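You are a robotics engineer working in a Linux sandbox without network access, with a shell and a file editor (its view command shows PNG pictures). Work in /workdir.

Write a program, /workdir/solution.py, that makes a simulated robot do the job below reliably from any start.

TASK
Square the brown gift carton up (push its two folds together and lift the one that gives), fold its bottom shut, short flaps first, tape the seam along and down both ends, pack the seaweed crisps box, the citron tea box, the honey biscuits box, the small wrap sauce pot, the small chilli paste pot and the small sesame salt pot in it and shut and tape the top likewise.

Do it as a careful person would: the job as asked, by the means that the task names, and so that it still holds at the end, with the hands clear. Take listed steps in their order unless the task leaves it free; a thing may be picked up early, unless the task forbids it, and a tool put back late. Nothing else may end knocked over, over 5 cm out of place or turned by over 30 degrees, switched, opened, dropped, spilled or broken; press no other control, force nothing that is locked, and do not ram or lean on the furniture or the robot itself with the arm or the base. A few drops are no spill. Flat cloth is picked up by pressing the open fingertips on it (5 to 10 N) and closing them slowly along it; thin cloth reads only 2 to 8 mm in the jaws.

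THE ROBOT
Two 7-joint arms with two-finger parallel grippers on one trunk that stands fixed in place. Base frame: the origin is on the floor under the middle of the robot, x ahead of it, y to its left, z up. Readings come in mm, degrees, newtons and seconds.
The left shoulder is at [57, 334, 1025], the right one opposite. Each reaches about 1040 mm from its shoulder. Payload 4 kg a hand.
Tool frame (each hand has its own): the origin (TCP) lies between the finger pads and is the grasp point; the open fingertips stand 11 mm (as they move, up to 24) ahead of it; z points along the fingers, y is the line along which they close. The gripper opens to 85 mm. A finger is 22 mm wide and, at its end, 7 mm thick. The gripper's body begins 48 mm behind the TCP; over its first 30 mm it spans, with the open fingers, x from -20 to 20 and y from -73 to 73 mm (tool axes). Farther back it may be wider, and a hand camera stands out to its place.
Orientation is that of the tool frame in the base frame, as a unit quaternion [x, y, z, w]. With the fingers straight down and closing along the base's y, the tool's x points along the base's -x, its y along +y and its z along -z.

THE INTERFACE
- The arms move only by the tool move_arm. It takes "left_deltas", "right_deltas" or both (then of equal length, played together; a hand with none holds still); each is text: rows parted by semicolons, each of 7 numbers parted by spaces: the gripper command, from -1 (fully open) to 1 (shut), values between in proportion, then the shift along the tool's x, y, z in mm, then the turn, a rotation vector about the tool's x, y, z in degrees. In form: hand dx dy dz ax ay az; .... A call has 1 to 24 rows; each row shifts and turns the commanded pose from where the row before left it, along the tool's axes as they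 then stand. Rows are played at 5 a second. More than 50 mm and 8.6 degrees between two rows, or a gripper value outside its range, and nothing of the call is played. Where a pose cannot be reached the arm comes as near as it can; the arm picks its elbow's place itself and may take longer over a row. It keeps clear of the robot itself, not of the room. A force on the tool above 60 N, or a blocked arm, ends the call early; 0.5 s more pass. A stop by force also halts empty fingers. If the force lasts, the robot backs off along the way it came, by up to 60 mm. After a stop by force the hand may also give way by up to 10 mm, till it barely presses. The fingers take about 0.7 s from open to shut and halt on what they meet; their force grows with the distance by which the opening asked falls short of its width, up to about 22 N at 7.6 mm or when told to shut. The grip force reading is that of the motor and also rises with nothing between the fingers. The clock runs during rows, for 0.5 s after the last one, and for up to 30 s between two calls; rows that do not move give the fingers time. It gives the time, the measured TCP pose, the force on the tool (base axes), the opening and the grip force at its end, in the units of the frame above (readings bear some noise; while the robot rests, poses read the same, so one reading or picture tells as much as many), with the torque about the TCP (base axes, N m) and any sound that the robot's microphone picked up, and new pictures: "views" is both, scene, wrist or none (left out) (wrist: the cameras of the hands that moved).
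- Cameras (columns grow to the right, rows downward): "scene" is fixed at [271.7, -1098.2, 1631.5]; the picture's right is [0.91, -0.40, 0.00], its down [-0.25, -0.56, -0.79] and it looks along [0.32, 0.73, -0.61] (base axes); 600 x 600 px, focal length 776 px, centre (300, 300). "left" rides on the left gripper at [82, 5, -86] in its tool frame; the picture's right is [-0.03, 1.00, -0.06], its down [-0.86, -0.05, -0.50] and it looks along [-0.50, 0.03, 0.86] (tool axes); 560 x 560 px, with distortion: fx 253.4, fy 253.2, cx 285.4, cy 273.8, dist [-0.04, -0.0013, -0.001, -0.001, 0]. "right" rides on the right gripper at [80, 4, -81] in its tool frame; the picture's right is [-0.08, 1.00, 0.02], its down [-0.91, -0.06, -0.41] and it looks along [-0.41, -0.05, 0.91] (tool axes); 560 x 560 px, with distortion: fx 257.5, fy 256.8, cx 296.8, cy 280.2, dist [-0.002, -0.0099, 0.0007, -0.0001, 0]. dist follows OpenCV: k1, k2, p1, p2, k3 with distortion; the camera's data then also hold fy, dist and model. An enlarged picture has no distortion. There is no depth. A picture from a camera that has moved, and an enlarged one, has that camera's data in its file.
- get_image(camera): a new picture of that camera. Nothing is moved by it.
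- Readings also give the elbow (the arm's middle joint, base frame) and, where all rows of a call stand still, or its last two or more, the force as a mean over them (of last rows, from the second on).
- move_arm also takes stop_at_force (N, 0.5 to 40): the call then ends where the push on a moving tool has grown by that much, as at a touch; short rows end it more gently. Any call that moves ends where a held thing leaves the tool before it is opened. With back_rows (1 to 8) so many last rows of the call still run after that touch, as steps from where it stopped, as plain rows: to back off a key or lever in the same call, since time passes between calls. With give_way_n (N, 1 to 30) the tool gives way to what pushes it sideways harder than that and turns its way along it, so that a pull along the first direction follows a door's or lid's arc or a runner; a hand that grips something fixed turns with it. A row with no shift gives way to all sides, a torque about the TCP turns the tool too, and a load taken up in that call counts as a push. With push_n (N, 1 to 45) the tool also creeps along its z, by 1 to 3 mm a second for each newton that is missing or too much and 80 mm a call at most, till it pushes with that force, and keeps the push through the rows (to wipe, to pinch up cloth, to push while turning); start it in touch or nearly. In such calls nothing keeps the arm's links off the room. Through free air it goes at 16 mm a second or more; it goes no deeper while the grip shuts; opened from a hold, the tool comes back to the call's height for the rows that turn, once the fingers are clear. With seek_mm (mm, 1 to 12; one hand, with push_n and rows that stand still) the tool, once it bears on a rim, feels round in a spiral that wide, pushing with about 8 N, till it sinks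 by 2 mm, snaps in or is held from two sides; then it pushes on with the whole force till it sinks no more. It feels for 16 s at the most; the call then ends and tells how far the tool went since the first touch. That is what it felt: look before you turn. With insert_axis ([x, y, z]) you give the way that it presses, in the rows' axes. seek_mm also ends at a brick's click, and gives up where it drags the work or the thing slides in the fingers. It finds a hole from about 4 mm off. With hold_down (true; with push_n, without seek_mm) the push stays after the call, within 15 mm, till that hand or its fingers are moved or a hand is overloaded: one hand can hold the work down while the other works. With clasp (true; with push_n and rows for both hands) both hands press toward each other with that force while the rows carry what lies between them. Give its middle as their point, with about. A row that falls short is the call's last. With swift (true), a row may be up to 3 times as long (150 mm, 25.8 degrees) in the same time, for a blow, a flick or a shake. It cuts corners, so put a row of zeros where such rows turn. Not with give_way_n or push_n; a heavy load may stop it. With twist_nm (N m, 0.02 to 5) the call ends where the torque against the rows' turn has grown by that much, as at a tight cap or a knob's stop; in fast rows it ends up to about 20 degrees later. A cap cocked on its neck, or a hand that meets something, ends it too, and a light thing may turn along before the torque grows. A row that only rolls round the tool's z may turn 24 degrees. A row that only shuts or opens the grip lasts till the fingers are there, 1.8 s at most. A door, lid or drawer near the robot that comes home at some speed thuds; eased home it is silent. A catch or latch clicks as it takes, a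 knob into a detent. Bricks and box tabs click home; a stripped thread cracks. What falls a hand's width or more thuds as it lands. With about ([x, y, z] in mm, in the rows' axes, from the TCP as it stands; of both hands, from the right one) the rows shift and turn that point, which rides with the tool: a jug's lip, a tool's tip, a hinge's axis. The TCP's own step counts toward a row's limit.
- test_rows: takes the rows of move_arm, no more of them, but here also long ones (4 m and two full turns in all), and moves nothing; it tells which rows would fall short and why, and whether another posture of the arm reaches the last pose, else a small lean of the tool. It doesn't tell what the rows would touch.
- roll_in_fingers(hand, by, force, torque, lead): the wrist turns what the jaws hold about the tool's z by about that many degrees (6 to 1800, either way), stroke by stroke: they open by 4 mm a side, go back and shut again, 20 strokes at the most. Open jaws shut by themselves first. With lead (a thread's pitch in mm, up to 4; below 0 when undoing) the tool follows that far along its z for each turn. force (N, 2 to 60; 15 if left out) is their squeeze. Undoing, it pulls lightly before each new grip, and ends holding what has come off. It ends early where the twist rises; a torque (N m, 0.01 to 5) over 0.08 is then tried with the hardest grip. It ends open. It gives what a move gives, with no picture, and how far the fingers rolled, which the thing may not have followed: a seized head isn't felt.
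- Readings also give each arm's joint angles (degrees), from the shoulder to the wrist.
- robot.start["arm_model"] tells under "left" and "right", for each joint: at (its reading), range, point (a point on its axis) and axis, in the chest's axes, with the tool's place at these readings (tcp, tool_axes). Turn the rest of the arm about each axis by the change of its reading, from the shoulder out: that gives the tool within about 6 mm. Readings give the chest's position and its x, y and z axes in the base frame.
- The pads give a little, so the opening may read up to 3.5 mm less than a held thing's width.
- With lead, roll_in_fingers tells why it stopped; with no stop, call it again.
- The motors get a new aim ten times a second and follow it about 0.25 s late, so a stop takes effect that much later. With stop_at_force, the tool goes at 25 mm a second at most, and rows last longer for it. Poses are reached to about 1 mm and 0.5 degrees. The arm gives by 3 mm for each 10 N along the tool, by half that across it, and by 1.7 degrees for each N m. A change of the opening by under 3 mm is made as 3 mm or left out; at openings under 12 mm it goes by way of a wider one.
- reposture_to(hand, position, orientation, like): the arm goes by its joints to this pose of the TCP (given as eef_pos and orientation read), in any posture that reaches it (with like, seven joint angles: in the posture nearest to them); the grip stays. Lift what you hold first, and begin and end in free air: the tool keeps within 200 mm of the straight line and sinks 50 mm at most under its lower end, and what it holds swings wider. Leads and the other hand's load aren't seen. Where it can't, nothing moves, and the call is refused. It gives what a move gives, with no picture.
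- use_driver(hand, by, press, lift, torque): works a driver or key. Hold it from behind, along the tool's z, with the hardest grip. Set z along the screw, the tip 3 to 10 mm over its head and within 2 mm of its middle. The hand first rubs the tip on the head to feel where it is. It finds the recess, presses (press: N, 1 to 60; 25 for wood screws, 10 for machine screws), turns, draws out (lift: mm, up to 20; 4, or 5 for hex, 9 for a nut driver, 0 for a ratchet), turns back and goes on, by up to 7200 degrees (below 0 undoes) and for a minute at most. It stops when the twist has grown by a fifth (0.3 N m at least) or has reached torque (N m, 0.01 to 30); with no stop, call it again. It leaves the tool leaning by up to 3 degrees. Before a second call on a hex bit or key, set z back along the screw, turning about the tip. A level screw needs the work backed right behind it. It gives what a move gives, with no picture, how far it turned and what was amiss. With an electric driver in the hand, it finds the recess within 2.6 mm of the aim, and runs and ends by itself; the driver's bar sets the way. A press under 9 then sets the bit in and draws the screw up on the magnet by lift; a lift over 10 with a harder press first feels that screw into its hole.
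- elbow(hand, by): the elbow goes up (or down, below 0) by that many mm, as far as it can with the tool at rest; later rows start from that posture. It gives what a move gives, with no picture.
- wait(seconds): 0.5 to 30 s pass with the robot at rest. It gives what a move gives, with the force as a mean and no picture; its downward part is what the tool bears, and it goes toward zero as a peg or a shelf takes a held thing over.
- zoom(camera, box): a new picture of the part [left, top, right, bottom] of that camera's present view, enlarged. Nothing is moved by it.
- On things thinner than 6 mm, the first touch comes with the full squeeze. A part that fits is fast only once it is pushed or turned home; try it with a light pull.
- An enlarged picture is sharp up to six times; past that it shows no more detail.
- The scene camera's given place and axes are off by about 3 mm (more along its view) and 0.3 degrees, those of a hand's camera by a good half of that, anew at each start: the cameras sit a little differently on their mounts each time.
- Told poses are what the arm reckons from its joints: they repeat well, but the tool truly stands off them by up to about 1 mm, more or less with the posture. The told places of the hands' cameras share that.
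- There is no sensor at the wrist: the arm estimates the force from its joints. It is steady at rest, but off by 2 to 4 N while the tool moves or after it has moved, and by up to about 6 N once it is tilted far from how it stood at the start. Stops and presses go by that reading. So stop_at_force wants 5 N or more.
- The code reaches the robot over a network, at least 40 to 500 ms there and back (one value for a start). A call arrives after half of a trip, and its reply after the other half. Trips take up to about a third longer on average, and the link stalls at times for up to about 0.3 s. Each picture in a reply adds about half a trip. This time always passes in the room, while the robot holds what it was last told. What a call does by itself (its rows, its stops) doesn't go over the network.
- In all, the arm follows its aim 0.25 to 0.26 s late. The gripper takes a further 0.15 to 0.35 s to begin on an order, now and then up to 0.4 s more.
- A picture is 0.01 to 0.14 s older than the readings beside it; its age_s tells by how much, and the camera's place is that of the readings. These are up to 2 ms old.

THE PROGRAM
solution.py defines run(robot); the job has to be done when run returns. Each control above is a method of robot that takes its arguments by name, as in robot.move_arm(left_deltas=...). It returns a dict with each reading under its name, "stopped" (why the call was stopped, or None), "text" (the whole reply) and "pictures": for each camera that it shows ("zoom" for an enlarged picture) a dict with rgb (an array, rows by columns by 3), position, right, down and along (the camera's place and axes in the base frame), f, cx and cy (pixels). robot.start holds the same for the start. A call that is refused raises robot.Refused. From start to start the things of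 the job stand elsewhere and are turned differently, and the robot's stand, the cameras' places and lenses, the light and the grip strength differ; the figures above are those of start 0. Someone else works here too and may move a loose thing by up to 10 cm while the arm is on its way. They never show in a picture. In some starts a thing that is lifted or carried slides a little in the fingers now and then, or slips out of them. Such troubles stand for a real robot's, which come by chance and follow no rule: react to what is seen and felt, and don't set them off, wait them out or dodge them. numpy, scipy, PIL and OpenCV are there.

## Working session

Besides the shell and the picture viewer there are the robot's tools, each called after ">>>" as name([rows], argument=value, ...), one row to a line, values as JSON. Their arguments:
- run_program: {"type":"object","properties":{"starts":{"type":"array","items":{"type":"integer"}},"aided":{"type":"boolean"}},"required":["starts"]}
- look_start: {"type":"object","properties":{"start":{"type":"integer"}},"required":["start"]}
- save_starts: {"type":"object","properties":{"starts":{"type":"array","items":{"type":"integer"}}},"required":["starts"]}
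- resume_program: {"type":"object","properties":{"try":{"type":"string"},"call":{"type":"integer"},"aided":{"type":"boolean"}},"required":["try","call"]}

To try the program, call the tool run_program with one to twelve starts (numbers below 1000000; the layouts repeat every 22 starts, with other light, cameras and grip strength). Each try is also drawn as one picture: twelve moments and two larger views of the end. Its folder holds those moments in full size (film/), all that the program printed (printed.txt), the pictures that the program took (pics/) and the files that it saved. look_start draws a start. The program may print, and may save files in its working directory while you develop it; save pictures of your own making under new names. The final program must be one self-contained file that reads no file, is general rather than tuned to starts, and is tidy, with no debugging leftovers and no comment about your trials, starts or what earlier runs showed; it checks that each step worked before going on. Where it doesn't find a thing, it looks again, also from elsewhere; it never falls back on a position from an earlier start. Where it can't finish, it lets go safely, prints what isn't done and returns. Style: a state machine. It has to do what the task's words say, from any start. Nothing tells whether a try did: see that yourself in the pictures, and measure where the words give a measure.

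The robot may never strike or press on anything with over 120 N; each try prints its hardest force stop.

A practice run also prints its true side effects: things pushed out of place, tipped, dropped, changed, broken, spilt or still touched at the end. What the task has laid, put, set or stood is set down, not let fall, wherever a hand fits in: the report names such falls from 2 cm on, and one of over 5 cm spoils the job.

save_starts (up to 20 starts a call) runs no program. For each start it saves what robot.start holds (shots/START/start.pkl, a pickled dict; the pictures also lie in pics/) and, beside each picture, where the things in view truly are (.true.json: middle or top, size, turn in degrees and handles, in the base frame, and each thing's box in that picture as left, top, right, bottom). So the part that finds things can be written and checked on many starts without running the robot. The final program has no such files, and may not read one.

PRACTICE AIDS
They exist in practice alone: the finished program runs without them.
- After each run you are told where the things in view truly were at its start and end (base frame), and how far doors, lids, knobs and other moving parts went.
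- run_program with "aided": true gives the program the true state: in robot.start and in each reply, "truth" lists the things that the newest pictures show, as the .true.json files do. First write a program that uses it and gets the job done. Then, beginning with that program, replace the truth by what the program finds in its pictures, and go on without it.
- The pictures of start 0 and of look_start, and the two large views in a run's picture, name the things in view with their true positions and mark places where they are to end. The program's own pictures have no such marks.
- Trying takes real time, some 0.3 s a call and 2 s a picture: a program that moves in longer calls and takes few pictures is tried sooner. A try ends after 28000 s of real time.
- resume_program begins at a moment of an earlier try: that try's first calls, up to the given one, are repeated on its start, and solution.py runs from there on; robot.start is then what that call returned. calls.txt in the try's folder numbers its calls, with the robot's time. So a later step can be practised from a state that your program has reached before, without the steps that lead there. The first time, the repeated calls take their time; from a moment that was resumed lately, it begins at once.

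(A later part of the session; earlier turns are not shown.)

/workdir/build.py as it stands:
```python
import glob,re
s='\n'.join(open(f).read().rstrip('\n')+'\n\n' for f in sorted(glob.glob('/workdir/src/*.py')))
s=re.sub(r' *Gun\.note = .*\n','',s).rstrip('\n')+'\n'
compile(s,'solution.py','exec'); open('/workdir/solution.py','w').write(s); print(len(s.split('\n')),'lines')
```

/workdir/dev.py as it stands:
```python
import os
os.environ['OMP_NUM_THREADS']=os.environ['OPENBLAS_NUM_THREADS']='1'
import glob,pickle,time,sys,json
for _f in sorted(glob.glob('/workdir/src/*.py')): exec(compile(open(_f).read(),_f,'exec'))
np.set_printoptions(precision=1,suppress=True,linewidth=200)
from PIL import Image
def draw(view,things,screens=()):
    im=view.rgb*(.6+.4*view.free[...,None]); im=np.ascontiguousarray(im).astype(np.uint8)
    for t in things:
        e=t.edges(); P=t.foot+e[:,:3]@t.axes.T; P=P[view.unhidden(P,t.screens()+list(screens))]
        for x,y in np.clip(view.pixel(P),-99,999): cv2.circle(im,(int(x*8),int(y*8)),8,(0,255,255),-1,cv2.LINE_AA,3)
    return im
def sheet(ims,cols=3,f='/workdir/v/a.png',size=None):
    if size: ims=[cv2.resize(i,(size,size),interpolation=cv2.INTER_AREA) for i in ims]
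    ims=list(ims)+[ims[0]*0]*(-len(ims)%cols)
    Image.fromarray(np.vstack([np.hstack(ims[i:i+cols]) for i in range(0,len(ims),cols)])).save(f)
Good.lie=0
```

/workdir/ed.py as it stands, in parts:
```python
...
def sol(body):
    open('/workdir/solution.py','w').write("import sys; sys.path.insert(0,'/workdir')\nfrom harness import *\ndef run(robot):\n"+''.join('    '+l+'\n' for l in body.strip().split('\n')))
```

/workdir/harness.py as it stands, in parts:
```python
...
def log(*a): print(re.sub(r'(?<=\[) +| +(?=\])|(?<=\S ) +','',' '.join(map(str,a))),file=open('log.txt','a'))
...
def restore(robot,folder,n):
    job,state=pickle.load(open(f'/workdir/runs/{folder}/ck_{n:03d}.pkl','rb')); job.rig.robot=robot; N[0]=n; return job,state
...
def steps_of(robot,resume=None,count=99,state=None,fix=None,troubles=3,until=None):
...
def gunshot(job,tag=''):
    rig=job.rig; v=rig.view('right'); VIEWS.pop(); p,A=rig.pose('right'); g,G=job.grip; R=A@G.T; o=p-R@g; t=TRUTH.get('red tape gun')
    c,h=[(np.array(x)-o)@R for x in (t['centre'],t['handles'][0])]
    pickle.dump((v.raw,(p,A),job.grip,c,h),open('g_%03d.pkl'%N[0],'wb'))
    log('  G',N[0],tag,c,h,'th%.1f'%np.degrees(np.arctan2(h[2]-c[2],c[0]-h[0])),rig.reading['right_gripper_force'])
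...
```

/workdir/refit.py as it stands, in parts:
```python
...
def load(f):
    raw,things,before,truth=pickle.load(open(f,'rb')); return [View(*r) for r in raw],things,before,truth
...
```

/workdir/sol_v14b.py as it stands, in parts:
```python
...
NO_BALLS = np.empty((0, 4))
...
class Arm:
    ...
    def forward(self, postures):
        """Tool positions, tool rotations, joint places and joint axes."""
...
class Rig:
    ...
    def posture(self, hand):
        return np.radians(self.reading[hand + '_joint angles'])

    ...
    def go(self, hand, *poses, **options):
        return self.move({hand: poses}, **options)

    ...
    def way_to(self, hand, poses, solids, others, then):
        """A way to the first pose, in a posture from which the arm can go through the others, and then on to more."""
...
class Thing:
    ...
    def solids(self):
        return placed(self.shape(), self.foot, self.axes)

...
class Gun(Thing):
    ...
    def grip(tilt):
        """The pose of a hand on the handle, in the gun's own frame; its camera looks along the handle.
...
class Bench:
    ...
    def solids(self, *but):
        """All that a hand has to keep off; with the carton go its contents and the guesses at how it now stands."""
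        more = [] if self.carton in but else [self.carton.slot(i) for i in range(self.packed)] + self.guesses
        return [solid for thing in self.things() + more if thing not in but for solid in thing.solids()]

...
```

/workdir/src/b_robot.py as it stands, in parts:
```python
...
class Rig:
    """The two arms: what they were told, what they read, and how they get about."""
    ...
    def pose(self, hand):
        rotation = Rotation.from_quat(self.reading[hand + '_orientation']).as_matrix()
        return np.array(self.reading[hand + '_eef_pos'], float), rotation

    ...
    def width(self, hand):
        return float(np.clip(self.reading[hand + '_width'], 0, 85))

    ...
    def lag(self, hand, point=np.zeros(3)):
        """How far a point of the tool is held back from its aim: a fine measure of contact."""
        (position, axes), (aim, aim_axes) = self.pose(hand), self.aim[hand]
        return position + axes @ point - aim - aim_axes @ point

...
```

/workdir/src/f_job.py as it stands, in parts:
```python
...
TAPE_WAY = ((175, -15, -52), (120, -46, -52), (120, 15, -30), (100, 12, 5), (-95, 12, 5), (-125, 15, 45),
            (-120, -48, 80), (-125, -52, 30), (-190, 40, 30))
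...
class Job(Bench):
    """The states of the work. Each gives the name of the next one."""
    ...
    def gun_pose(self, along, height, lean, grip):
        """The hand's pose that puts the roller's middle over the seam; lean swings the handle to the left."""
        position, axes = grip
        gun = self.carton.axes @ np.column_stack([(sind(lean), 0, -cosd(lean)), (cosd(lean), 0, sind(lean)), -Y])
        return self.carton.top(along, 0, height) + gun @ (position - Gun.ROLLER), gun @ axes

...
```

View /workdir/v/a.png

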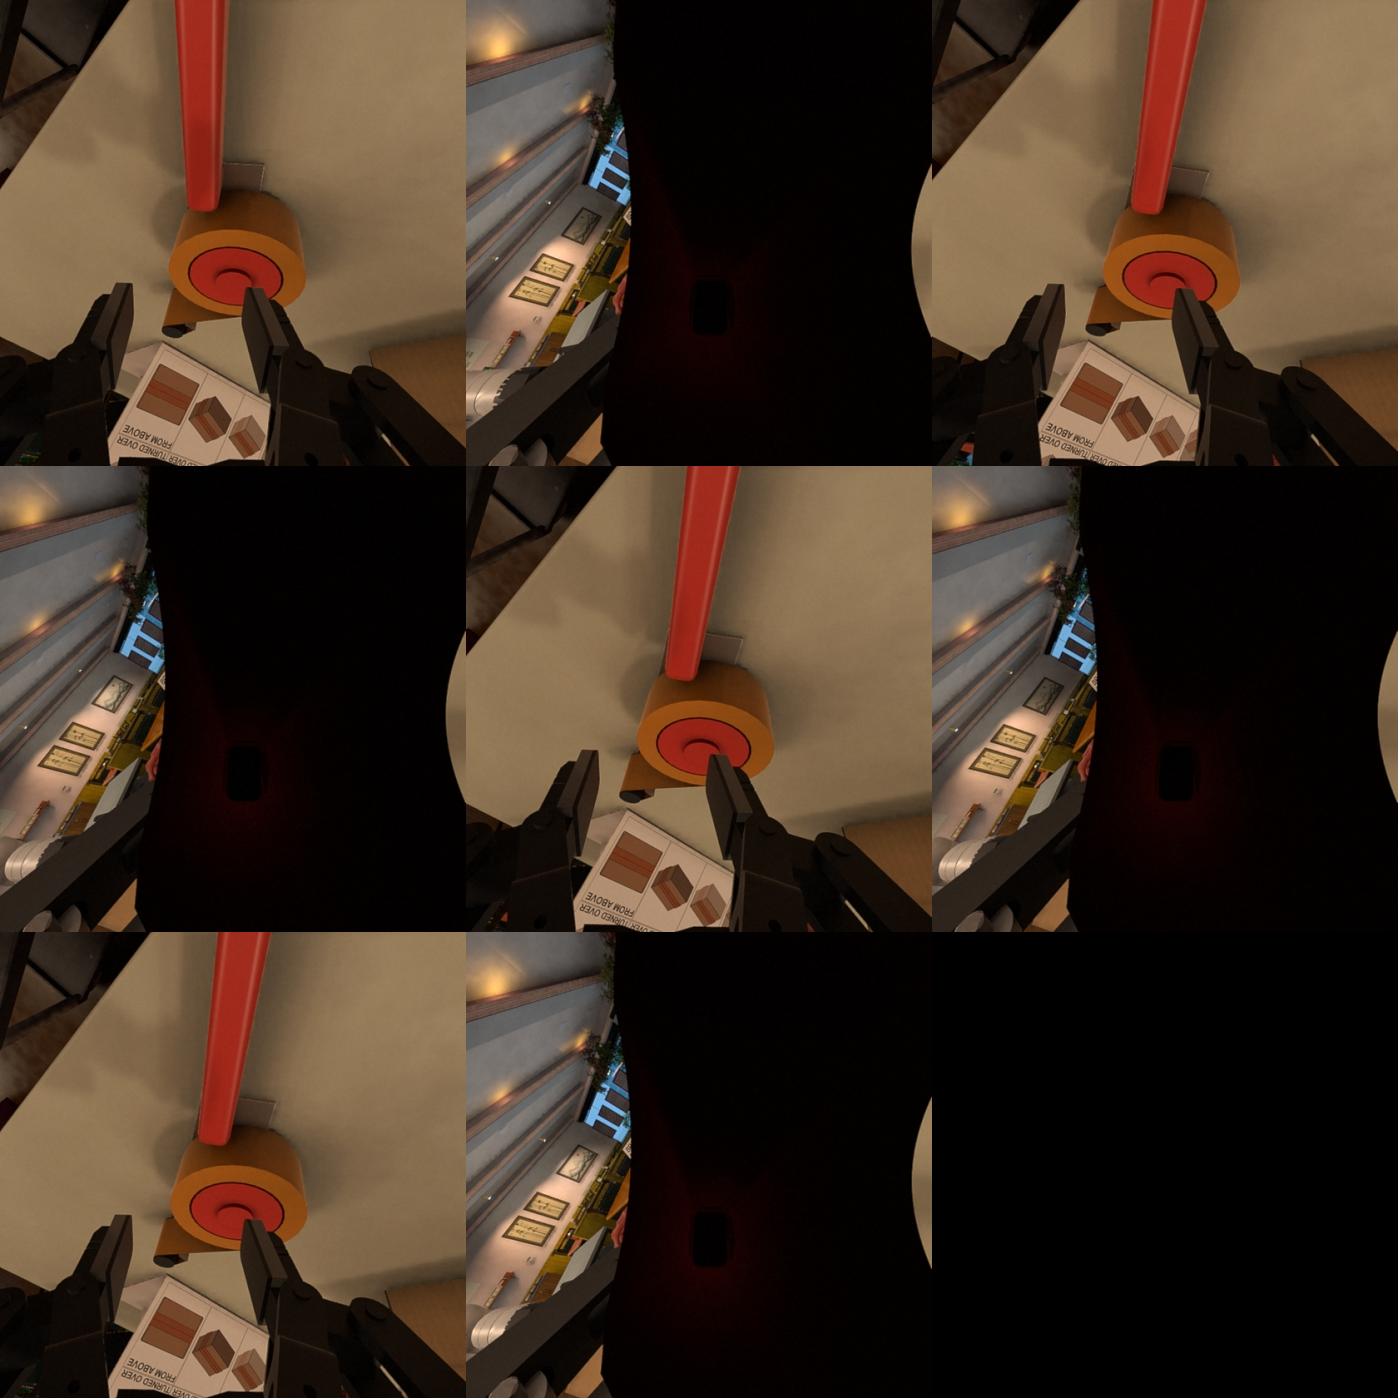

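```bash
cd /workdir && sed -n 1,104p harness.py; cat ed.py
```

```text
# dev harness: logging, overlays, checkpoints
from dev import *
import dev,traceback
T0=time.time(); N=[0]; TRUTH={}; FRESH=[]; SPENT=Counter()
def log(*a): print(re.sub(r'(?<=\[) +| +(?=\])|(?<=\S ) +','',' '.join(map(str,a))),file=open('log.txt','a'))
_call=Rig.call
def call(s,name,**k):
    t=time.time()
    try: r=_call(s,name,**k)
    except s.robot.Refused as e: log('   REFUSED',name,k.get('hand'),*([np.degrees(s.posture(k['hand'])).round(),np.round(k['like'])] if 'no way' in str(e) else [str(e)[:200]])); N[0]-=1; raise
    finally: N[0]+=1; SPENT[name]+=time.time()-t
    line=[f'{x.name}:{x.lineno}' for x in traceback.extract_stack() if 'f_job' in x.filename or 'solution' in x.filename][-1:]
    heard=[l for l in r['text'].split('\n') if l.startswith('heard')]
    hs=[h for h in HANDS if h+'_deltas' in k or k.get('hand')==h]
    print(N[0],name[:4],*line,*[f"{h[0]} p{s.pose(h)[0]} lag{s.lag(h) if name=='move_arm' else ''} F{s.force(h)} w{s.width(h):.1f}/{s.reading[h+'_gripper_force']} q{np.degrees(s.posture(h)).round().astype(int)}" for h in hs],*heard,r.get('stopped') or '',file=open('moves.txt','a'))
    if name=='reposture_to' and not r['stopped']:
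        d=np.abs(np.degrees(s.posture(k['hand']))-k['like']).max()
        if d>5: log('  ',N[0],'STRAY %.0f'%d,k['hand'],*line,np.round(k['like']),np.degrees(s.posture(k['hand'])).round())
    if heard: log('  ',N[0],*line,*heard)
    if r.get('truth') and name=='zoom':
        FRESH[:]=[t['name'].replace('brown gift ','') for t in r['truth']]; TRUTH.update(zip(FRESH,r['truth']))
    return r
Rig.call=call
_vi=View.__init__
def vi(s,p,b): _vi(s,p,b); s.raw=(p,b); s.n=N[0]
View.__init__=vi
def angles(): return ' '.join(''.join(w[0] for w in k.split()[1:3])+'=%g'%TRUTH[k]['now'] for k in sorted(FRESH,key=lambda k:k.split()[:0:-1]) if abs(TRUTH[k].get('now',0))>1.5 and 'back wall' not in k)
def error(t):
    if not FRESH: return ''
    if isinstance(t,Carton):
        for a,b in(('carton left wall','carton right wall'),('carton','carton back wall')):
            if a in FRESH and b in FRESH: return 'err %s '%(t.middle()-(np.array(TRUTH[a]['centre'])+TRUTH[b]['centre'])/2)+angles()
        return angles()
    if isinstance(t,FlatCarton) and 'carton' in FRESH: C=TRUTH['carton']; return 'err %s'%(t.foot-C['centre']-80*heading(C['yaw'])+2*UP)
    C=[TRUTH[k] for k in FRESH if k.endswith(t.NAME) and 'goal' not in k]
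    if C: C=min(C,key=lambda c:norm(t.foot-c['centre'])); return 'err %s %.0f'%(t.foot-[*C['centre'][:2],C['foot_top_z'][0]],(t.yaw-C['yaw']+90)%180-90)
    return ''
VIEWS=[]; _view=Rig.view
def view(s,*a,**k): VIEWS.append(_view(s,*a,**k)); return VIEWS[-1]
Rig.view=view
def keep(tag,things,before=None):
    if VIEWS:
        sheet([draw(v,things) for v in VIEWS],len(VIEWS),'o_%03d_%s.jpg'%(N[0],tag))
        pickle.dump(([v.raw for v in VIEWS],things,before,{k:TRUTH[k] for k in FRESH}),open('v_%03d_%s.pkl'%(N[0],tag),'wb'))
    VIEWS.clear()
def say(tag,t): log('  ',N[0],tag,t.NAME,t.foot,'%.1f'%t.yaw,'s=%.2f'%t.score,*['%s=%.0f'%(k[0],v) for k,v in t.angle.items() if abs(v)>1.5],error(t))
LAST=[None]; _seek=Thing.seek
def seek(s,*a,**k): LAST[0]=s; return _seek(s,*a,**k)
Thing.seek=seek
def wrap(name):
    f=getattr(Bench,name)
    def g(s,t,*a,**k):
        VIEWS.clear(); before=deepcopy(t); r=None
        try: r=f(s,t,*a,**k); return r
        finally: o=r if isinstance(r,Thing) else LAST[0]; say(name,o); keep(name,[o],before)
    setattr(Bench,name,g)
wrap('locate'); wrap('confirm')
_se=FallenGun.search
def se(s,views,*a):
    before=deepcopy(s); r=_se(s,views,*a); T=TRUTH.get('red tape gun') if 'red tape gun' in FRESH else None
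    log('  ',N[0],'search %.2f'%s.score,s.at(-94,-16.5,29),Rotation.from_matrix(s.axes).as_euler('ZYX',degrees=True),T and (T['handles'],T['yaw'],T.get('tilt')))
    VIEWS[:]=views; keep('search',[s],(before,a[:2])); return r
FallenGun.search=se
_ip=Job.is_packed
def ip(s,v):
    r=_ip(s,v); say('packed %s'%r,LAST[0]); VIEWS[:]=[v]; keep('packed',[LAST[0]]); return r
Job.is_packed=ip
_plan=Bench.plan
def plan(s,hand,way,*a,**k):
    c=_plan(s,hand,way,*a,**k)
    if '_gun' in way.__qualname__: log('   plan',c)
    return c
Bench.plan=plan
def restore(robot,folder,n):
    job,state=pickle.load(open(f'/workdir/runs/{folder}/ck_{n:03d}.pkl','rb')); job.rig.robot=robot; N[0]=n; return job,state
def checkpoint(job,state):
    robot,job.rig.robot=job.rig.robot,None; pickle.dump((job,state),open('ck_%03d.pkl'%N[0],'wb')); job.rig.robot=robot
    log(N[0],state.upper(),'t=%.0f real=%.0f'%(job.rig.reading['time'],time.time()-T0))
def steps_of(robot,resume=None,count=99,state=None,fix=None,troubles=3,until=None):
    job,st=restore(robot,*resume) if resume else (Job(robot),'survey'); state=state or st
    if fix: fix(job)
    failed=state.startswith('!'); state=state.strip('!'); visits=Counter()
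    while state and count and state!=until:
        checkpoint(job,'!'*failed+state); count-=1; was=state; visits[state,job.taped,job.packed]+=1
        if visits[state,job.taped,job.packed]>(20 if state=='inspect' else 10): break
        try: state,failed=job.recover(state) if failed else getattr(job,state)(),False
        except Exception as e:
            log('FAILED',N[0],repr(e)[:150],*[f'{x.name}:{x.lineno}' for x in traceback.extract_tb(e.__traceback__)][1:]); failed=True; troubles-=1
            if not troubles or 'gun is not to be' in str(e) or not isinstance(e,(Trouble,robot.Refused)): break
        finally:
            if was=='survey':
                log('  survey',*['%s %.2f'%(t.NAME[-3:],t.score)+(' '+error(t) if error(t) and max(map(abs,map(float,re.findall(r'-?[\d.]+',error(t))[:3])))>3 else '') for t in job.things()])
            keep(was,job.things())
    checkpoint(job,'!'*failed+(state or 'end'))
    return job
def probe(job,tag='',cams=('scene',),save=False):
    rig=job.rig; seen={}
    for c in cams:
        r=rig.call('get_image',camera=c); seen.update({t['name'].replace('brown gift ',''):t for t in r['truth']})
        if save: Image.fromarray(r['pictures'][c]['rgb']).save('p_%03d_%s.jpg'%(N[0],c))
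    FRESH[:]=list(seen); TRUTH.update(seen); C=job.carton; A=C.axes
    at=''
    for k in('carton','carton back wall'):
        if k in seen: at+=' %s'%((np.array(seen[k]['centre'])-C.foot)@A)+(' y%.0f'%(seen[k]['yaw']-C.yaw) if k=='carton' else '')
def sub(p,a,b,n=1):
    p='/workdir/'+({'a':'src/a_base.py','b':'src/b_robot.py','c':'src/c_sight.py','d':'src/d_things.py','e':'src/e_bench.py','f':'src/f_job.py'}.get(p,p)); s=open(p).read()
    assert s.count(a)==n,(s.count(a),a); open(p,'w').write(s.replace(a,b))
def cut(p,a,z,b):
    """replace from a up to (not including) z"""
    p='/workdir/'+({'a':'src/a_base.py','b':'src/b_robot.py','c':'src/c_sight.py','d':'src/d_things.py','e':'src/e_bench.py','f':'src/f_job.py'}.get(p,p)); s=open(p).read()
    assert s.count(a)==1,(s.count(a),a); i=s.index(a); j=s.index(z,i+1) if z else len(s); open(p,'w').write(s[:i]+b+s[j:])
def sol(body):
    open('/workdir/solution.py','w').write("import sys; sys.path.insert(0,'/workdir')\nfrom harness import *\ndef run(robot):\n"+''.join('    '+l+'\n' for l in body.strip().split('\n')))
```

```bash
cd /workdir && sed -n 130,410p src/b_robot.py; grep -n -A22 "def take(" src/e_bench.py; grep -n -A14 "def reach(" src/e_bench.py; grep -n -A6 "def fingertip" src/*.py;  grep -n -A6 "def leaning" src/*.py
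```

```text
    def call(self, name, **arguments):
        reply = getattr(self.robot, name)(**arguments)
        self.reading.update(reply)
        return reply

    def pose(self, hand):
        rotation = Rotation.from_quat(self.reading[hand + '_orientation']).as_matrix()
        return np.array(self.reading[hand + '_eef_pos'], float), rotation

    def posture(self, hand):
        return np.radians(self.reading[hand + '_joint angles'])

    def width(self, hand):
        return float(np.clip(self.reading[hand + '_width'], 0, 85))

    def force(self, hand):
        return np.array(self.reading[hand + '_wrist_force'], float)

    def lag(self, hand, point=np.zeros(3)):
        """How far a point of the tool is held back from its aim: a fine measure of contact."""
        (position, axes), (aim, aim_axes) = self.pose(hand), self.aim[hand]
        return position + axes @ point - aim - aim_axes @ point

    def hand(self, hand):
        return np.vstack([hand_balls(self.width(hand)), self.load[hand]])

    def balls(self, hand):
        return self.arm[hand].balls(self.posture(hand), self.hand(hand))[0]

    def swept(self, hand, poses, seeds=None):
        """Balls that fill the arm all along the poses."""
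        way = self.arm[hand].follow(poses, seeds)[0][0]
        picks = np.unique(np.linspace(0, len(way) - 1, 6).astype(int))
        return self.arm[hand].balls(way[picks], self.hand(hand)).reshape(-1, 4)

    def move(self, paths, step=25, twist=7, rest=0, stop_at_force=None):
        """Lead the hands through their lists of poses, by at most step and twist a row.

        With stop_at_force it tells whether the move ended at a touch; any other early end is a Trouble.
        """
        filled = fill_in([[self.aim[h]] + list(path) for h, path in paths.items()], step, twist)
        paths = {hand: path + path[-1:] * rest for hand, path in zip(paths, filled)}
        while any(paths.values()):
            arguments = {hand + '_deltas': self.rows(hand, path[:24]) for hand, path in paths.items()}
            reply = self.call('move_arm', **arguments, **({'stop_at_force': stop_at_force} if stop_at_force else {}))
            why, played = reply['stopped'] or ('out of reach' in reply['text'] and 'a pose was out of reach'), 24
            if why:
                touched, aims = 'as was asked' in why, dict(self.aim)
                self.aim.update({h: self.pose(h) for h in (paths if touched else HANDS)})
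                if touched:
                    return True
                self.heed(why, [h for h in HANDS if h + ' hand' in why])
                played, count = int(re.search(r'\d+|$', why).group() or 24), max(map(len, paths.values()))
                paths = {hand: paths.get(hand, [aims[hand]] * count) for hand in HANDS}
                played = min(played, count - 1)
            paths = {hand: path[played:] for hand, path in paths.items()}
        return False

    def heed(self, why, hands):
        """Raise a stop as a Trouble, unless fingers that only rested on something have lost touch with it."""
        if 'held thing' not in why:
            raise Trouble(why)
        for hand in hands:
            if len(self.load[hand]):
                self.load[hand] = NO_BALLS
                raise Trouble('the %s hand has lost what it held' % hand)

    def rows(self, hand, poses):
        """The text that leads the hand's aim through the poses."""
        changes = map(pose_change, [self.aim[hand]] + poses, poses)
        self.aim[hand] = poses[-1]
        return ';'.join(' '.join('%.4f' % value for value in (1 - self.opening[hand] / 42.5, *shift, *spin)) for shift, spin in changes)

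    def go(self, hand, *poses, **options):
        return self.move({hand: poses}, **options)

    def shift(self, hand, offset, **options):
        return self.go(hand, shifted(self.aim[hand], offset), **options)

    def touch(self, hand, offset, force=7):
        """Feel along the offset; gives the pose at the touch."""
        if not self.shift(hand, offset, step=2.5, stop_at_force=force):
            raise Trouble('the %s hand felt nothing where it should have' % hand)
        return self.pose(hand)

    def creep(self, hand, pose):
        """Go to the pose, but stop short at anything that is in the way."""
        if self.go(hand, pose, step=5, stop_at_force=9):
            raise Trouble('the %s hand met something on its way' % hand)

    def bear(self, hand, push, depth, point=np.zeros(3), loose=False):
        """Push on till the tool is held back by that depth, at about a newton a millimetre, or a loose thing slides."""
        held = -np.inf
        for _ in range(7):
            before, held = held, -self.lag(hand, point) @ push
            if abs(depth - held) < 1 or loose and 0.6 * depth < held < before + 0.2 < depth:
                return
            self.shift(hand, (depth - held) * push, step=3)
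        if held < 0.6 * depth:
            raise Trouble('the %s hand finds nothing to press on' % hand)

    def jaws(self, **widths):
        widths = {h: width for h, width in widths.items() if abs(width - self.opening[h]) > 0.5}
        if widths:
            self.opening.update(widths)
            self.move({h: [self.aim[h]] for h in widths})

    def nip(self, hand, width):
        """Close lightly on something frail: much more than a millimetre under its width the jaws would crush it."""
        for squeeze in (0.7, 0.8, 0.9, 1, 1, 1.1):
            self.jaws(**{hand: width + 4})
            self.jaws(**{hand: width - squeeze})
            if self.grip_force(hand) > 0.65:
                return True
        return False

    def grip_force(self, hand):
        """The mean of a few readings; a single one is too noisy for a light grip."""
        return np.mean([self.call('wait', seconds=0.5)[hand + '_gripper_force'] for _ in range(3)])

    def squeeze(self, hand, width, by):
        """Ask for less than the width; tells whether the fingers were halted near it."""
        self.jaws(**{hand: width - by})
        return abs(self.width(hand) - width) < max(5.5, by - 15)

    def room(self, hand, postures, solids):
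        """The arm's distances from each solid, the trunk and the other arm: a column for each posture."""
        balls = self.arm[hand].balls(postures, self.hand(hand))
        trunk = gap_to_solids(balls[:, 5:], [self.trunk]) + 20
        return np.vstack([gaps_to_solids(balls, solids), trunk, gap_to_balls(balls, self.balls(OTHER[hand])) - 10])

    def best(self, hand, way, ranges, solids, width=0, wanted=12, others=None, fussy=2):
        """The arguments for way() that give the clearest and easiest poses, and their merit (0 at best).

        Each range lists the values of one argument, the preferred ones first.
        """
        arm, rated = self.arm[hand], []
        balls = np.vstack([hand_balls(width), self.load[hand]])
        for ranked in product(*map(enumerate, ranges)):
            ranks, choice = zip(*ranked)
            poses = way(*choice)
            if max(map(arm.stretch, poses)) < 0:
                swept = carried(balls, *map(np.array, zip(*poses[:1] + fill_in([poses], 15, 10)[0])))
                gap = gap_to_solids(swept, solids).min()
                gap = gap if others is None else min(gap, gap_to_balls(swept, others).min() - 10)
                rated.append((2 * min(gap - wanted, 0) + 8 * min(gap, 0) - fussy * sum(ranks), choice, poses))
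        winner = None, -np.inf
        for merit, choice, poses in sorted(rated, key=lambda entry: -entry[0])[:25]:
            if merit > max(winner[1] + 1, -90):
                ways, ease = arm.follow(poses)
                if others is not None and ease[0] > 0:
                    ease = [min(e, gap_to_balls(arm.balls(w[::2], NO_BALLS), others).min() - 15) for w, e in zip(ways, ease)]
                merit += min(max(ease) - 18, 0)
                if max(ease) > 1 and merit > winner[1]:
                    winner = choice, merit
        return winner

    def approach(self, hand, poses, solids, others=None, then=None):
        """Bring the hand to the first pose; where the robot picks another posture than asked, the way is planned anew."""
        for _ in range(4):
            if self.travel(hand, self.way_to(hand, poses, solids, others, then), poses[0]):
                return
        if norm(self.aim[hand][0] - poses[0][0]) > 1:
            raise Trouble('the %s arm does not keep to its way' % hand)

    def way_to(self, hand, poses, solids, others, then):
        """A way to the first pose, in a posture from which the arm can go through the others, and then on to more."""
        arm, now, plans = self.arm[hand], self.posture(hand), []
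        ways, ease = arm.follow(poses)
        ways, ease = ways[ease > 0], ease[ease > 0]
        others = self.balls(OTHER[hand]) if others is None else others
        if len(ways):
            room = np.array([gap_to_balls(arm.balls(way[::2], NO_BALLS), others).min() for way in ways])
            elbow = np.array([arm.forward(way)[2][:, 3, 2].min() for way in ways])
            merit = np.minimum(ease, 22) + np.minimum(room, 70) / 2 + elbow / 40 - np.abs(ways[:, 0, 4])
            merit -= 8 * arm.effort(now, ways[:, 0]) if len(self.load[hand]) else 2.5 * np.abs(ways[:, 0] - now).max(1)
            if then:
                later, ease = arm.follow(then)
                merit += (np.minimum(ease, 22) - 12 * arm.effort(ways[:, :1], later[:, 0])).max(1)
            for margin, i in product((30, 12), np.argsort(-merit)[:9:3]):
                way = self.free_way(hand, now, ways[i, 0], solids, margin)
                if way is not None:
                    detour = arm.detours(way) / (20 if len(self.load[hand]) else 60)
                    plans.append((merit[i] + margin / 3 - detour, way))
                    if detour < 16:
                        break
        if not plans:
            raise Trouble('the %s hand finds no free way to its work' % hand)
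        return max(plans, key=lambda plan: plan[0])[1]

    def free_way(self, hand, start, goal, solids, margin):
        """Postures that lead from start to goal and keep the margin, except close to either end."""
        arm, ends = self.arm[hand], np.array([start, goal])
        room_at_ends = self.room(hand, ends, solids)

        def leg(a, b):
            return np.linspace(a, b, 3 + int(np.abs(a - b).max() / 0.06))

        def clear(postures):
            needed = (room_at_ends[:, None] - 3 + 2 * margin * np.abs(postures[:, None] - ends).max(2)).min(2)
            return (self.room(hand, postures, solids) >= np.minimum(needed, margin)).all(0)

        shares, spread = np.resize((0.5, 0.5, 0.1, 0.9), 120)[:, None], np.linspace(0, 1, 120)[:, None]
        vias = start + shares * (goal - start) + 0.7 * spread * self.random.normal(size=(120, 7))
        over_the_line = np.hstack([1 - shares, shares]) @ arm.forward(ends)[0] + self.random.uniform(0, 200, (120, 1)) * UP
        vias = np.vstack([vias, arm.solve(vias, (over_the_line, arm.forward(vias)[1]), 4)[0]])
        vias = np.clip(vias, arm.low + 0.1, arm.high - 0.1)
        ways = np.hstack([np.linspace(start, vias, 6, axis=1), np.linspace(vias, goal, 6, axis=1)])
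        vias = vias[np.argsort(arm.detours(ways) + 100 * norm(np.diff(ways, axis=1)).sum(1) + 150 * (np.arange(240) > 0))]
        firsts, lasts = [], []
        for via in vias[clear(vias)][:120]:
            first, last = clear(leg(start, via)).all(), clear(leg(via, goal)).all()
            if first and last:
                return np.vstack([leg(start, via)[:-1], leg(via, goal)])
            firsts, lasts = firsts + [via] * int(first), lasts + [via] * int(last)
        for a, b in product(firsts[:6], lasts[:6]):
            if clear(leg(a, b)).all():
                return np.vstack([leg(start, a)[:-1], leg(a, b)[:-1], leg(b, goal)])
        return None

    def travel(self, hand, way, pose):
        """Go along a way of the joints to the pose, and tell whether the arm kept to it; a refused piece is halved."""
        tool, rotation = self.arm[hand].forward(way)[:2]
        tool[-1], rotation[-1] = pose
        here, stops = 0, list(self.waypoints(way, tool))
        while stops:
            i = stops[0]
            try:
                reply = self.call('reposture_to', hand=hand, position=tool[i].tolist(), like=np.degrees(way[i]).tolist(),
                                  orientation=Rotation.from_matrix(rotation[i]).as_quat().tolist())
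                self.aim[hand] = self.pose(hand) if reply['stopped'] else (tool[i], rotation[i])
                if reply['stopped']:
                    self.heed(reply['stopped'], [hand])
                    continue
            except self.robot.Refused:
                if i - here > 3:
                    stops.insert(0, (here + i) // 2)
                    continue
                self.go(hand, *zip(tool[here + 1:i + 1], rotation[here + 1:i + 1]))
            here = stops.pop(0)
            if np.abs(self.posture(hand) - way[here]).max() > 0.2:
                return False
        return True

    def swivel(self, hand):
        """Swing the elbow a little to the left; the tool stays where it is."""
        now = self.posture(hand)
        swung = self.arm[hand].solve(now + 0.5 * np.eye(7)[2:3], self.aim[hand], 10)[0]
        self.travel(hand, np.vstack([now, swung]), self.aim[hand])

    @staticmethod
    def waypoints(way, tool):
        """Cut a way into pieces that are straight for the joints and nearly so for the tool."""
        first = 0
        for i in range(2, len(way)):
            bend = np.abs(np.linspace(way[first], way[i], i + 1 - first) - way[first:i + 1]).max()
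            stray = norm(np.linspace(tool[first], tool[i], i + 1 - first) - tool[first:i + 1]).max()
            sag = min(tool[first, 2], tool[i, 2]) - tool[first:i + 1, 2].min()
            if bend > 0.01 or stray > 140 or sag > 30:
                first = i - 1
                yield first
        yield len(way) - 1

    def view(self, hand, centre=None, radius=0, masked=True):
        """A picture from the hand's camera, enlarged to what lies within the radius of the centre."""
        lens = self.start['pictures'][hand]
        box = [0, 0, *lens['rgb'].shape[1::-1]]
        if centre is not None:
            position, axes = self.pose(hand)
            start = Rotation.from_quat(self.start[hand + '_orientation']).as_matrix()
            ray = start @ axes.T @ (centre - position) + self.start[hand + '_eef_pos'] - lens['position']
            depth = max(ray @ lens['along'], 1)
            half = int(np.clip(lens['f'] * radius * norm(ray) / depth ** 2, 50, box[2] / 2))
            spot = lens['f'] * np.array([ray @ lens['right'], ray @ lens['down']]) / depth + (lens['cx'], lens['cy'])
            column, row = np.clip(spot, half, box[2] - half).astype(int).tolist()
            box = [column - half, row - half, column + half, row + half]
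        picture = self.call('zoom', camera=hand, box=box)['pictures']['zoom']
        return View(picture, np.vstack([self.balls(h) for h in HANDS]) if masked else NO_BALLS)


212:    def take(self, hand, thing, width):
213-        """Grip the thing as firmly as it will bear; it then counts as part of the hand."""
214-        rig = self.rig
215-        if not (rig.nip(hand, width) if isinstance(thing, Box) else rig.squeeze(hand, width, 7 if isinstance(thing, Pot) else width)):
216-            rig.jaws(**{hand: min(85, max(width, rig.width(hand)) + 12)})
217-            raise Trouble('the %s is not properly between the fingers' % thing.NAME)
218-        position, axes = rig.aim[hand]
219-        self.held[hand] = thing
220-        rig.load[hand] = carried(thing.balls(), axes.T @ (thing.foot - position), axes.T @ thing.axes)
221-
222-    def release(self, hand, width):
223-        self.rig.jaws(**{hand: width})
224-        self.rig.load[hand] = NO_BALLS
225-        self.held.pop(hand, None)
226-
227-
56:    def reach(self, hand, poses, width=None, alone=True, others=None, then=None):
57-        """Bring the hand to the first of the poses; alone, the other hand makes way for it."""
58-        rig, other = self.rig, OTHER[hand]
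59-        if alone and gap_to_balls(rig.swept(hand, poses), rig.balls(other)) < 70:
60-            self.park(other)
61-        if width is not None:
62-            rig.jaws(**{hand: width})
63-        rig.approach(hand, poses, self.solids(), others, then)
64-
65-    def expect(self, hand, pose, complaint):
66-        if norm(self.rig.pose(hand)[0] - pose[0]) > 9:
67-            raise Trouble(complaint)
68-
69-    def park(self, hand):
70-        rest = self.rig.arm[hand].shoulder + (380, -190 * SIDE[hand], 60), leaning(-X, 15)
src/b_robot.py:8:def fingertip(width):
src/b_robot.py-9-    """How far the fingertips stand ahead of the TCP at this opening."""
src/b_robot.py-10-    return np.sqrt(57.15 ** 2 - (width / 2 - 5) ** 2) - 32.6
src/b_robot.py-11-
src/b_robot.py-12-
src/b_robot.py-13-def touching(point, axes, push, width=0):
src/b_robot.py-14-    """The pose in which the fingertips, centred on the point, reach just as far as it along the push."""
src/a_base.py:67:def leaning(toward, tilt, roll=0):
src/a_base.py-68-    """Fingers down, with the hand leaning one way; without roll its camera is on the other side."""
src/a_base.py-69-    return frame(-UP * cosd(tilt) - toward * sind(tilt), UP * sind(tilt) - toward * cosd(tilt)) @ turn(UP, roll)
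src/a_base.py-70-
src/a_base.py-71-
src/a_base.py-72-def steps(start, end, step):
src/a_base.py-73-    """Evenly spaced values from start to end, both included."""
```

```bash
cd /workdir && cat >> harness.py <<'E'

def watching():
    """dev only: the gun's true place in the hand after every move while it is held"""
    cl=Rig.call; J=[None]; gg=Job.grasp_gun
    def grasp(job,grip,then=None):
        J[0]=None; gg(job,grip,then); J[0]=job
        log('   grip',grip[0],'tilt %.0f'%np.degrees(np.arccos(-grip[1][2,2])),'cant',job.cant,'lag',job.rig.lag('right')@job.gun.axes,'w',job.rig.width('right')); gunshot(job,'grasped')
    def call(s,name,**k):
        r=cl(s,name,**k)
        if name!='zoom' and J[0] and J[0].held.get('right') is J[0].gun and type(J[0].gun) is Gun and len(s.load['right']):
            R=s.pose('right')[1]@J[0].grip[1].T; gunshot(J[0],name[:4]+' down %s'%(-R[2]).round(2).tolist())
        return r
    Job.grasp_gun=grasp; Rig.call=call
E
sed -n 85,128p src/b_robot.py
python3 -c "
from ed import *
sol('''
watching()
steps_of(robot,troubles=1,until='stow_gun')
''')"
```

```text
        if seeds is None:
            seeds = np.random.default_rng(0).uniform([-1.5, .2, -1.5, .5, -3, -2, -3], [1.5, 1.4, 1.5, 2.2, 3, 2, 3], (90, 7))
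        postures, short = self.solve(np.atleast_2d(seeds), poses[0], 35)
        postures = (postures + np.pi) % (2 * np.pi) - np.pi
        ease = self.ease(postures, short)
        keep = np.argsort(-ease)[:max(1, (ease > 0).sum())]
        ways, ease = [postures[keep]], ease[keep]
        for pose in fill_in([poses], 50, 14)[0]:
            postures, short = self.solve(ways[-1], pose, 5)
            ways.append(postures)
            ease = np.minimum(ease, self.ease(postures, short, postures[:, 5] * ways[-2][:, 5] < 0))
        order = np.argsort(-ease)
        return np.stack(ways, 1)[order], ease[order]

    def detours(self, ways):
        """By how much the tool's path along each way is longer than the straight line."""
        tool = self.forward(ways.reshape(-1, 7))[0].reshape(*ways.shape[:-1], 3)
        return norm(np.diff(tool, axis=-2)).sum(-1) - norm(tool[..., -1, :] - tool[..., 0, :])

    def effort(self, starts, goals):
        """How awkward a carry between postures is: the widest turn of a joint, and how far the tool heels over midway."""
        ways = np.linspace(starts, goals, 7)
        lean = np.arccos(np.clip(-self.forward(ways.reshape(-1, 7))[1][:, 2, 2], -1, 1)).reshape(ways.shape[:-1])
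        return np.abs(goals - starts).max(-1) + 4 * (lean.max(0) - lean[[0, -1]].max(0))

    def balls(self, postures, hand):
        """Balls that fill the arm and the hand at each posture."""
        tool, rotation, places, _ = self.forward(postures)
        links = np.concatenate([np.linspace(places[:, a], places[:, b], 7, axis=1) for a, b in ((1, 3), (3, 5))], 1)
        links = np.concatenate([links, np.full(links.shape[:2] + (1,), 56.0)], 2)
        return np.concatenate([links, carried(hand, tool, rotation)], 1)


class Rig:
    """The two arms: what they were told, what they read, and how they get about."""

    def __init__(self, robot):
        self.robot, self.start, self.reading = robot, robot.start, dict(robot.start)
        chest = np.array(robot.start['chest position'])
        self.arm = {h: Arm(robot.start['arm_model'][h], chest) for h in HANDS}
        self.trunk = block(chest - 500 * UP, (300, 900, 960))
        self.aim = {h: self.pose(h) for h in HANDS}
        self.opening = {h: self.width(h) for h in HANDS}
        self.load = dict.fromkeys(HANDS, NO_BALLS)
```

>>> run_program(starts=[161], aided=true)

```text
start 161: the program ran to its end; ended at 386 s after 155 calls; force stops 0; side effects: gift carton back bottom is still touched; gift carton front bottom is still touched; gift gun is still touched; picture: runs/104_start161/film.png
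truly, at the start (base frame, mm): brown gift carton middle [610.0, -385.0, 743.0], turned -76.0 degrees; seaweed crisps box middle [621.0, 26.0, 763.0], turned -165.0 degrees; brown gift carton inside top [571.0, -394.0, 824.0], turned -76.0 degrees; citron tea box middle [737.0, -97.0, 763.0], turned -163.0 degrees; honey biscuits box middle [678.0, -36.0, 763.0], turned 167.0 degrees; small wrap sauce pot middle [800.0, -20.0, 763.0], turned 4.0 degrees; small chilli paste pot middle [694.0, 86.0, 763.0], turned 31.0 degrees; small sesame salt pot middle [732.0, 24.0, 763.0], turned -8.0 degrees; brown gift carton left bottom flap middle [524.0, -380.0, 749.0], turned to 0.0 degrees (shut 90.0, open 0.0); brown gift carton front bottom flap middle [526.0, -405.0, 743.0], turned to 0.0 degrees (shut 90.0, open 0.0); brown gift carton left wall middle [604.0, -360.0, 749.0], turned to 2.0 degrees (shut 90.0, open 0.0); brown gift carton left top flap middle [684.0, -341.0, 749.0], turned to 0.0 degrees (shut 90.0, open 0.0); brown gift carton front top flap middle [694.0, -364.0, 743.0], turned to 0.0 degrees (shut 90.0, open 0.0); brown gift carton back bottom flap middle [563.0, -560.0, 752.0], turned to 0.0 degrees (shut 90.0, open 0.0); brown gift carton back wall middle [647.0, -540.0, 752.0], turned to 178.0 degrees (shut 90.0, open 0.0); brown gift carton back top flap middle [731.0, -520.0, 752.0], turned to 0.0 degrees (shut 90.0, open 0.0)
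truly, at the end (base frame, mm): brown gift carton middle [569.0, -342.0, 867.0], turned -91.0 degrees; seaweed crisps box middle [621.0, 26.0, 763.0], turned -165.0 degrees; brown gift carton inside top [651.0, -343.0, 907.0], turned -91.0 degrees; citron tea box middle [737.0, -97.0, 763.0], turned -163.0 degrees; honey biscuits box middle [678.0, -36.0, 763.0], turned 167.0 degrees; small wrap sauce pot middle [800.0, -20.0, 763.0], turned 4.0 degrees; small chilli paste pot middle [694.0, 86.0, 763.0], turned 31.0 degrees; small sesame salt pot middle [732.0, 24.0, 763.0], turned -8.0 degrees; brown gift carton left bottom flap middle [650.0, -280.0, 909.0], turned to 89.7 degrees (shut 90.0, open 0.0); red tape gun middle [661.0, -661.0, 941.0], turned 68.0 degrees; brown gift carton front bottom flap middle [610.0, -343.0, 913.0], turned to 90.0 degrees (shut 90.0, open 0.0); brown gift carton left wall middle [653.0, -240.0, 867.0], turned to 87.6 degrees (shut 90.0, open 0.0); brown gift carton back bottom flap middle [692.0, -350.0, 913.0], turned to 90.0 degrees (shut 90.0, open 0.0); brown gift carton back wall middle [733.0, -351.0, 867.0], turned to 92.4 degrees (shut 90.0, open 0.0); brown gift carton right bottom flap middle [652.0, -413.0, 909.0], turned to 89.7 degrees (shut 90.0, open 0.0); brown gift carton left top flap middle [653.0, -240.0, 785.0], turned to 0.0 degrees (shut 90.0, open 0.0)
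truly, parts that move: brown gift carton left bottom flap turns from 90 (shut) to 0 (open) degrees: 0 at the start, 0 to 92.3 on the way, 89.7 at the end; brown gift carton front bottom flap turns from 90 (shut) to 0 (open) degrees: 0 at the start, -0.4 to 90 on the way, 90 at the end; brown gift carton left wall turns from 90 (shut) to 0 (open) degrees: 2 at the start, 2 to 91 on the way, 87.6 at the end; brown gift carton left top flap turns from 90 (shut) to 0 (open) degrees: 0 at the start, 0 to 0 on the way, 0 at the end; brown gift carton front top flap turns from 90 (shut) to 0 (open) degrees: 0 at the start, -0.7 to 0.4 on the way, -0.7 at the end; brown gift carton back bottom flap turns from 90 (shut) to 0 (open) degrees: 0 at the start, 0 to 90.1 on the way, 90 at the end; brown gift carton back wall turns from 90 (shut) to 0 (open) degrees: 178 at the start, 45 to 178 on the way, 92.4 at the end; brown gift carton back top flap turns from 90 (shut) to 0 (open) degrees: 0 at the start, 0 to 3 on the way, 2.8 at the end
```

```bash
cd /workdir && python3 build.py && cmp solution.py sol_v14b.py; tail -22 runs/104_start161/log.txt | cut -c1-200; tail -24 runs/104_start161/moves.txt | grep -v zoom | cut -c1-220
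```

```text
2145 lines
73 INSPECT t=192 real=192
   80 locate carton [614.5 -359.3 739.3] -84.4 s=0.45 l=3 r=4 n=-2 c=86 err [1. 0.7 -1.8] lw=87.4
80 ROLL_OVER t=210 real=212
   89 confirm carton [612.6 -362.7 739.3] -82.8 s=0.22 l=3 r=4 n=-2 c=86 err [-1.4 -2.7 -2.3] lw=87.4 rw=87.4
95 INSPECT t=255 real=247
   102 locate carton [648.5 -348.4 739.3] -90.1 s=0.39 l=2 c=90 err [1.5 0.6 -1.7] lw=90.3 rw=90.3
102 FOLD_SHORT_FLAPS t=268 real=259
   108 confirm carton [647. -349.6 739.3] -90.1 s=0.38 l=2 c=90 err [0. -0.6 -1.7] lw=90.3 rw=90.3
113 FOLD_LONG_FLAPS t=297 real=283
   117 confirm carton [648.8 -345.1 739.3] -90.5 s=0.30 l=90 r=90 c=90 err [0.8 -0.1 -1.7] lb=91.8 rb=92.1 lw=89.2 rw=89.2
138 TAKE_GUN t=351 real=348
   141 confirm tape gun [686.3 -734.2 739.3] 41.0 s=0.54 err [1.3 -0.2 -1.7] 0
   grip [-36.8 -16.5 30.6] tilt 27 cant 0 lag [1. -0.2 4.6] w 21.8
  G 146 grasped [0.4 1.1 29.] [-93.4 -15.8 29.3] th0.2 19.7
  G 148 move down [0.01, 0.0, -1.0] [2.3 0.6 26.2] [-91.4 -16.7 32.7] th3.9 19.8
148 TAPE t=371 real=375
  G 150 repo down [-0.19, 0.79, -0.58] [4.9 0.7 17.5] [-84.6 -16.8 46.] th17.6 19.2
  G 152 repo down [0.56, 0.83, -0.05] [4.5 0.7 17.7] [-84.8 -16.9 46.1] th17.6 20.3
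  G 154 repo down [0.61, 0.79, -0.0] [5. 0.6 17.5] [-84.7 -17. 46.5] th17.9 19.7
   155 grip [-2.2 0.7 0.8 0. 7.4 0.6] s=0.10 true [5. 0.6 18.5] 17.4
FAILED 155 Trouble('the tape gun has turned too far in the fingers') tape:455 sg:123 seen_grip:97
155 !TAPE t=386 real=407
132 repo fold_long_flaps:386 l p[ 824.5 -183.4 1099. ] lag F[-1.1 -2.  -3.4] w84.7/0.0 q[  35   51    2   56    9    1 -125] 
133 repo fold_long_flaps:386 l p[ 614.4 -271.9 1062.6] lag F[-1.4 -0.2 -0.1] w84.7/0.0 q[  41   44    0   56  -27   37 -124] 
134 repo fold_long_flaps:386 l p[ 614.2 -284.1 1062.2] lag F[-1.   0.7 -0.9] w84.7/0.0 q[  36   58   10   29  -53   69 -114] 
135 move fold_long_flaps:387 l p[ 648.9 -285.   935.6] lag[ 0.4 -0.7  8. ] F[-1.  -1.3  5.6] w85.0/1.0 q[  34   68    6   31  -55   61 -104] 
136 move fold_long_flaps:388 l p[ 649.2 -285.1  930. ] lag[ 0.7 -0.8  8.4] F[-1.8  0.   8. ] w85.0/1.8 q[  34   68    6   32  -55   60 -103] 
137 move fold_long_flaps:388 l p[ 649.3 -285.3  929.5] lag[ 0.8 -1.  13.5] F[-3.   2.2 11.2] w85.0/1.7 q[  34   68    5   32  -55   60 -102] 
138 move fold_long_flaps:391 r p[ 650.4 -386.6  996.6] lag[-0.8 -0.2 -0. ] F[ 1.1  0.  -0.7] w0.0/16.1 q[-7 25  1 90 -5 41 10] 
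139 move grasp_gun:422 r p[ 650.9 -385.6  996.9] lag[-0.3  0.8  0.3] F[ 0.   0.5 -1.2] w49.6/0.2 q[-6 25  1 89 -5 41 10] 
140 repo grasp_gun:422 r p[ 656.8 -767.7  883.4] lag F[-0.3 -1.4  1.4] w49.6/0.1 q[-40  72  44  22 -68  92 -90] 
142 move grasp_gun:424 r p[ 664.  -773.7  774. ] lag[-0.4  0.6  0.1] F[-0.8  0.  -0.2] w49.6/0.1 q[-43  83  41  14 -68  88 -86] 
143 move grasp_gun:425 r p[ 664.4 -773.2  773.9] lag[ 0.   1.1 -0. ] F[-0.8  0.4 -0.6] w28.9/0.0 q[-44  84  41  12 -68  89 -87] 
144 move grasp_gun:426 r p[ 671.1 -768.4  771. ] lag[0.7 0.7 4.1] F[-0.1 -1.4  3.5] w28.9/0.9 q[-43  84  41  11 -68  88 -88] 
145 move grasp_gun:427 r p[ 671.3 -768.6  771.5] lag[0.9 0.5 4.6] F[-0.4 -2.6  3.7] w21.8/19.7 q[-43  84  41  12 -68  88 -87] 
147 move take_gun:447 r p[ 669.4 -768.4  836.6] lag[-1.   0.7 -0.3] F[-0.3  0.9 -4.7] w21.8/19.8 q[-46  82  40   1 -67  95 -96] 
149 repo tape:454 r p[ 707.9 -583.2 1043.1] lag F[ 1.3 -2.9 -2.9] w21.8/19.2 q[-49  69 -24  24 -42  96 -25] 
151 repo tape:454 r p[ 653.  -682.5  971. ] lag F[ 0.8 -1.9 -3.9] w21.8/20.3 q[-85  75 -70  78 -12  35  33] 
153 repo tape:454 r p[ 647.9 -683.5  980.2] lag F[ 1.4 -1.  -1.9] w21.8/19.7 q[-87  75 -72  80 -11  32  36] 
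```

```bash
cd /workdir && python3 -c "
from ed import *
sol('''
job,state=restore(robot,'104_start161',148); rig=job.rig
for i in range(2):
    rig.call('wait',seconds=4); gunshot(job,'wait')
poses=[job.gun_pose(*stage,job.grip) for stage in TAPE_WAY]
way=rig.way_to('right',poses,job.solids(),NO_BALLS,None)
tool,rot=rig.arm['right'].forward(way)[:2]
for i in range(1,len(way),6):
    rig.go('right',*zip(tool[i:i+6],rot[i:i+6]),step=10,twist=3)
    R=rig.pose('right')[1]@job.grip[1].T
    gunshot(job,'down %s %s %s'%((-R[2]).round(2).tolist(),np.degrees(rig.posture('right')).round(),np.degrees(way[i:i+6][-1]).round()))
''')"
```

```text
(no output)
```

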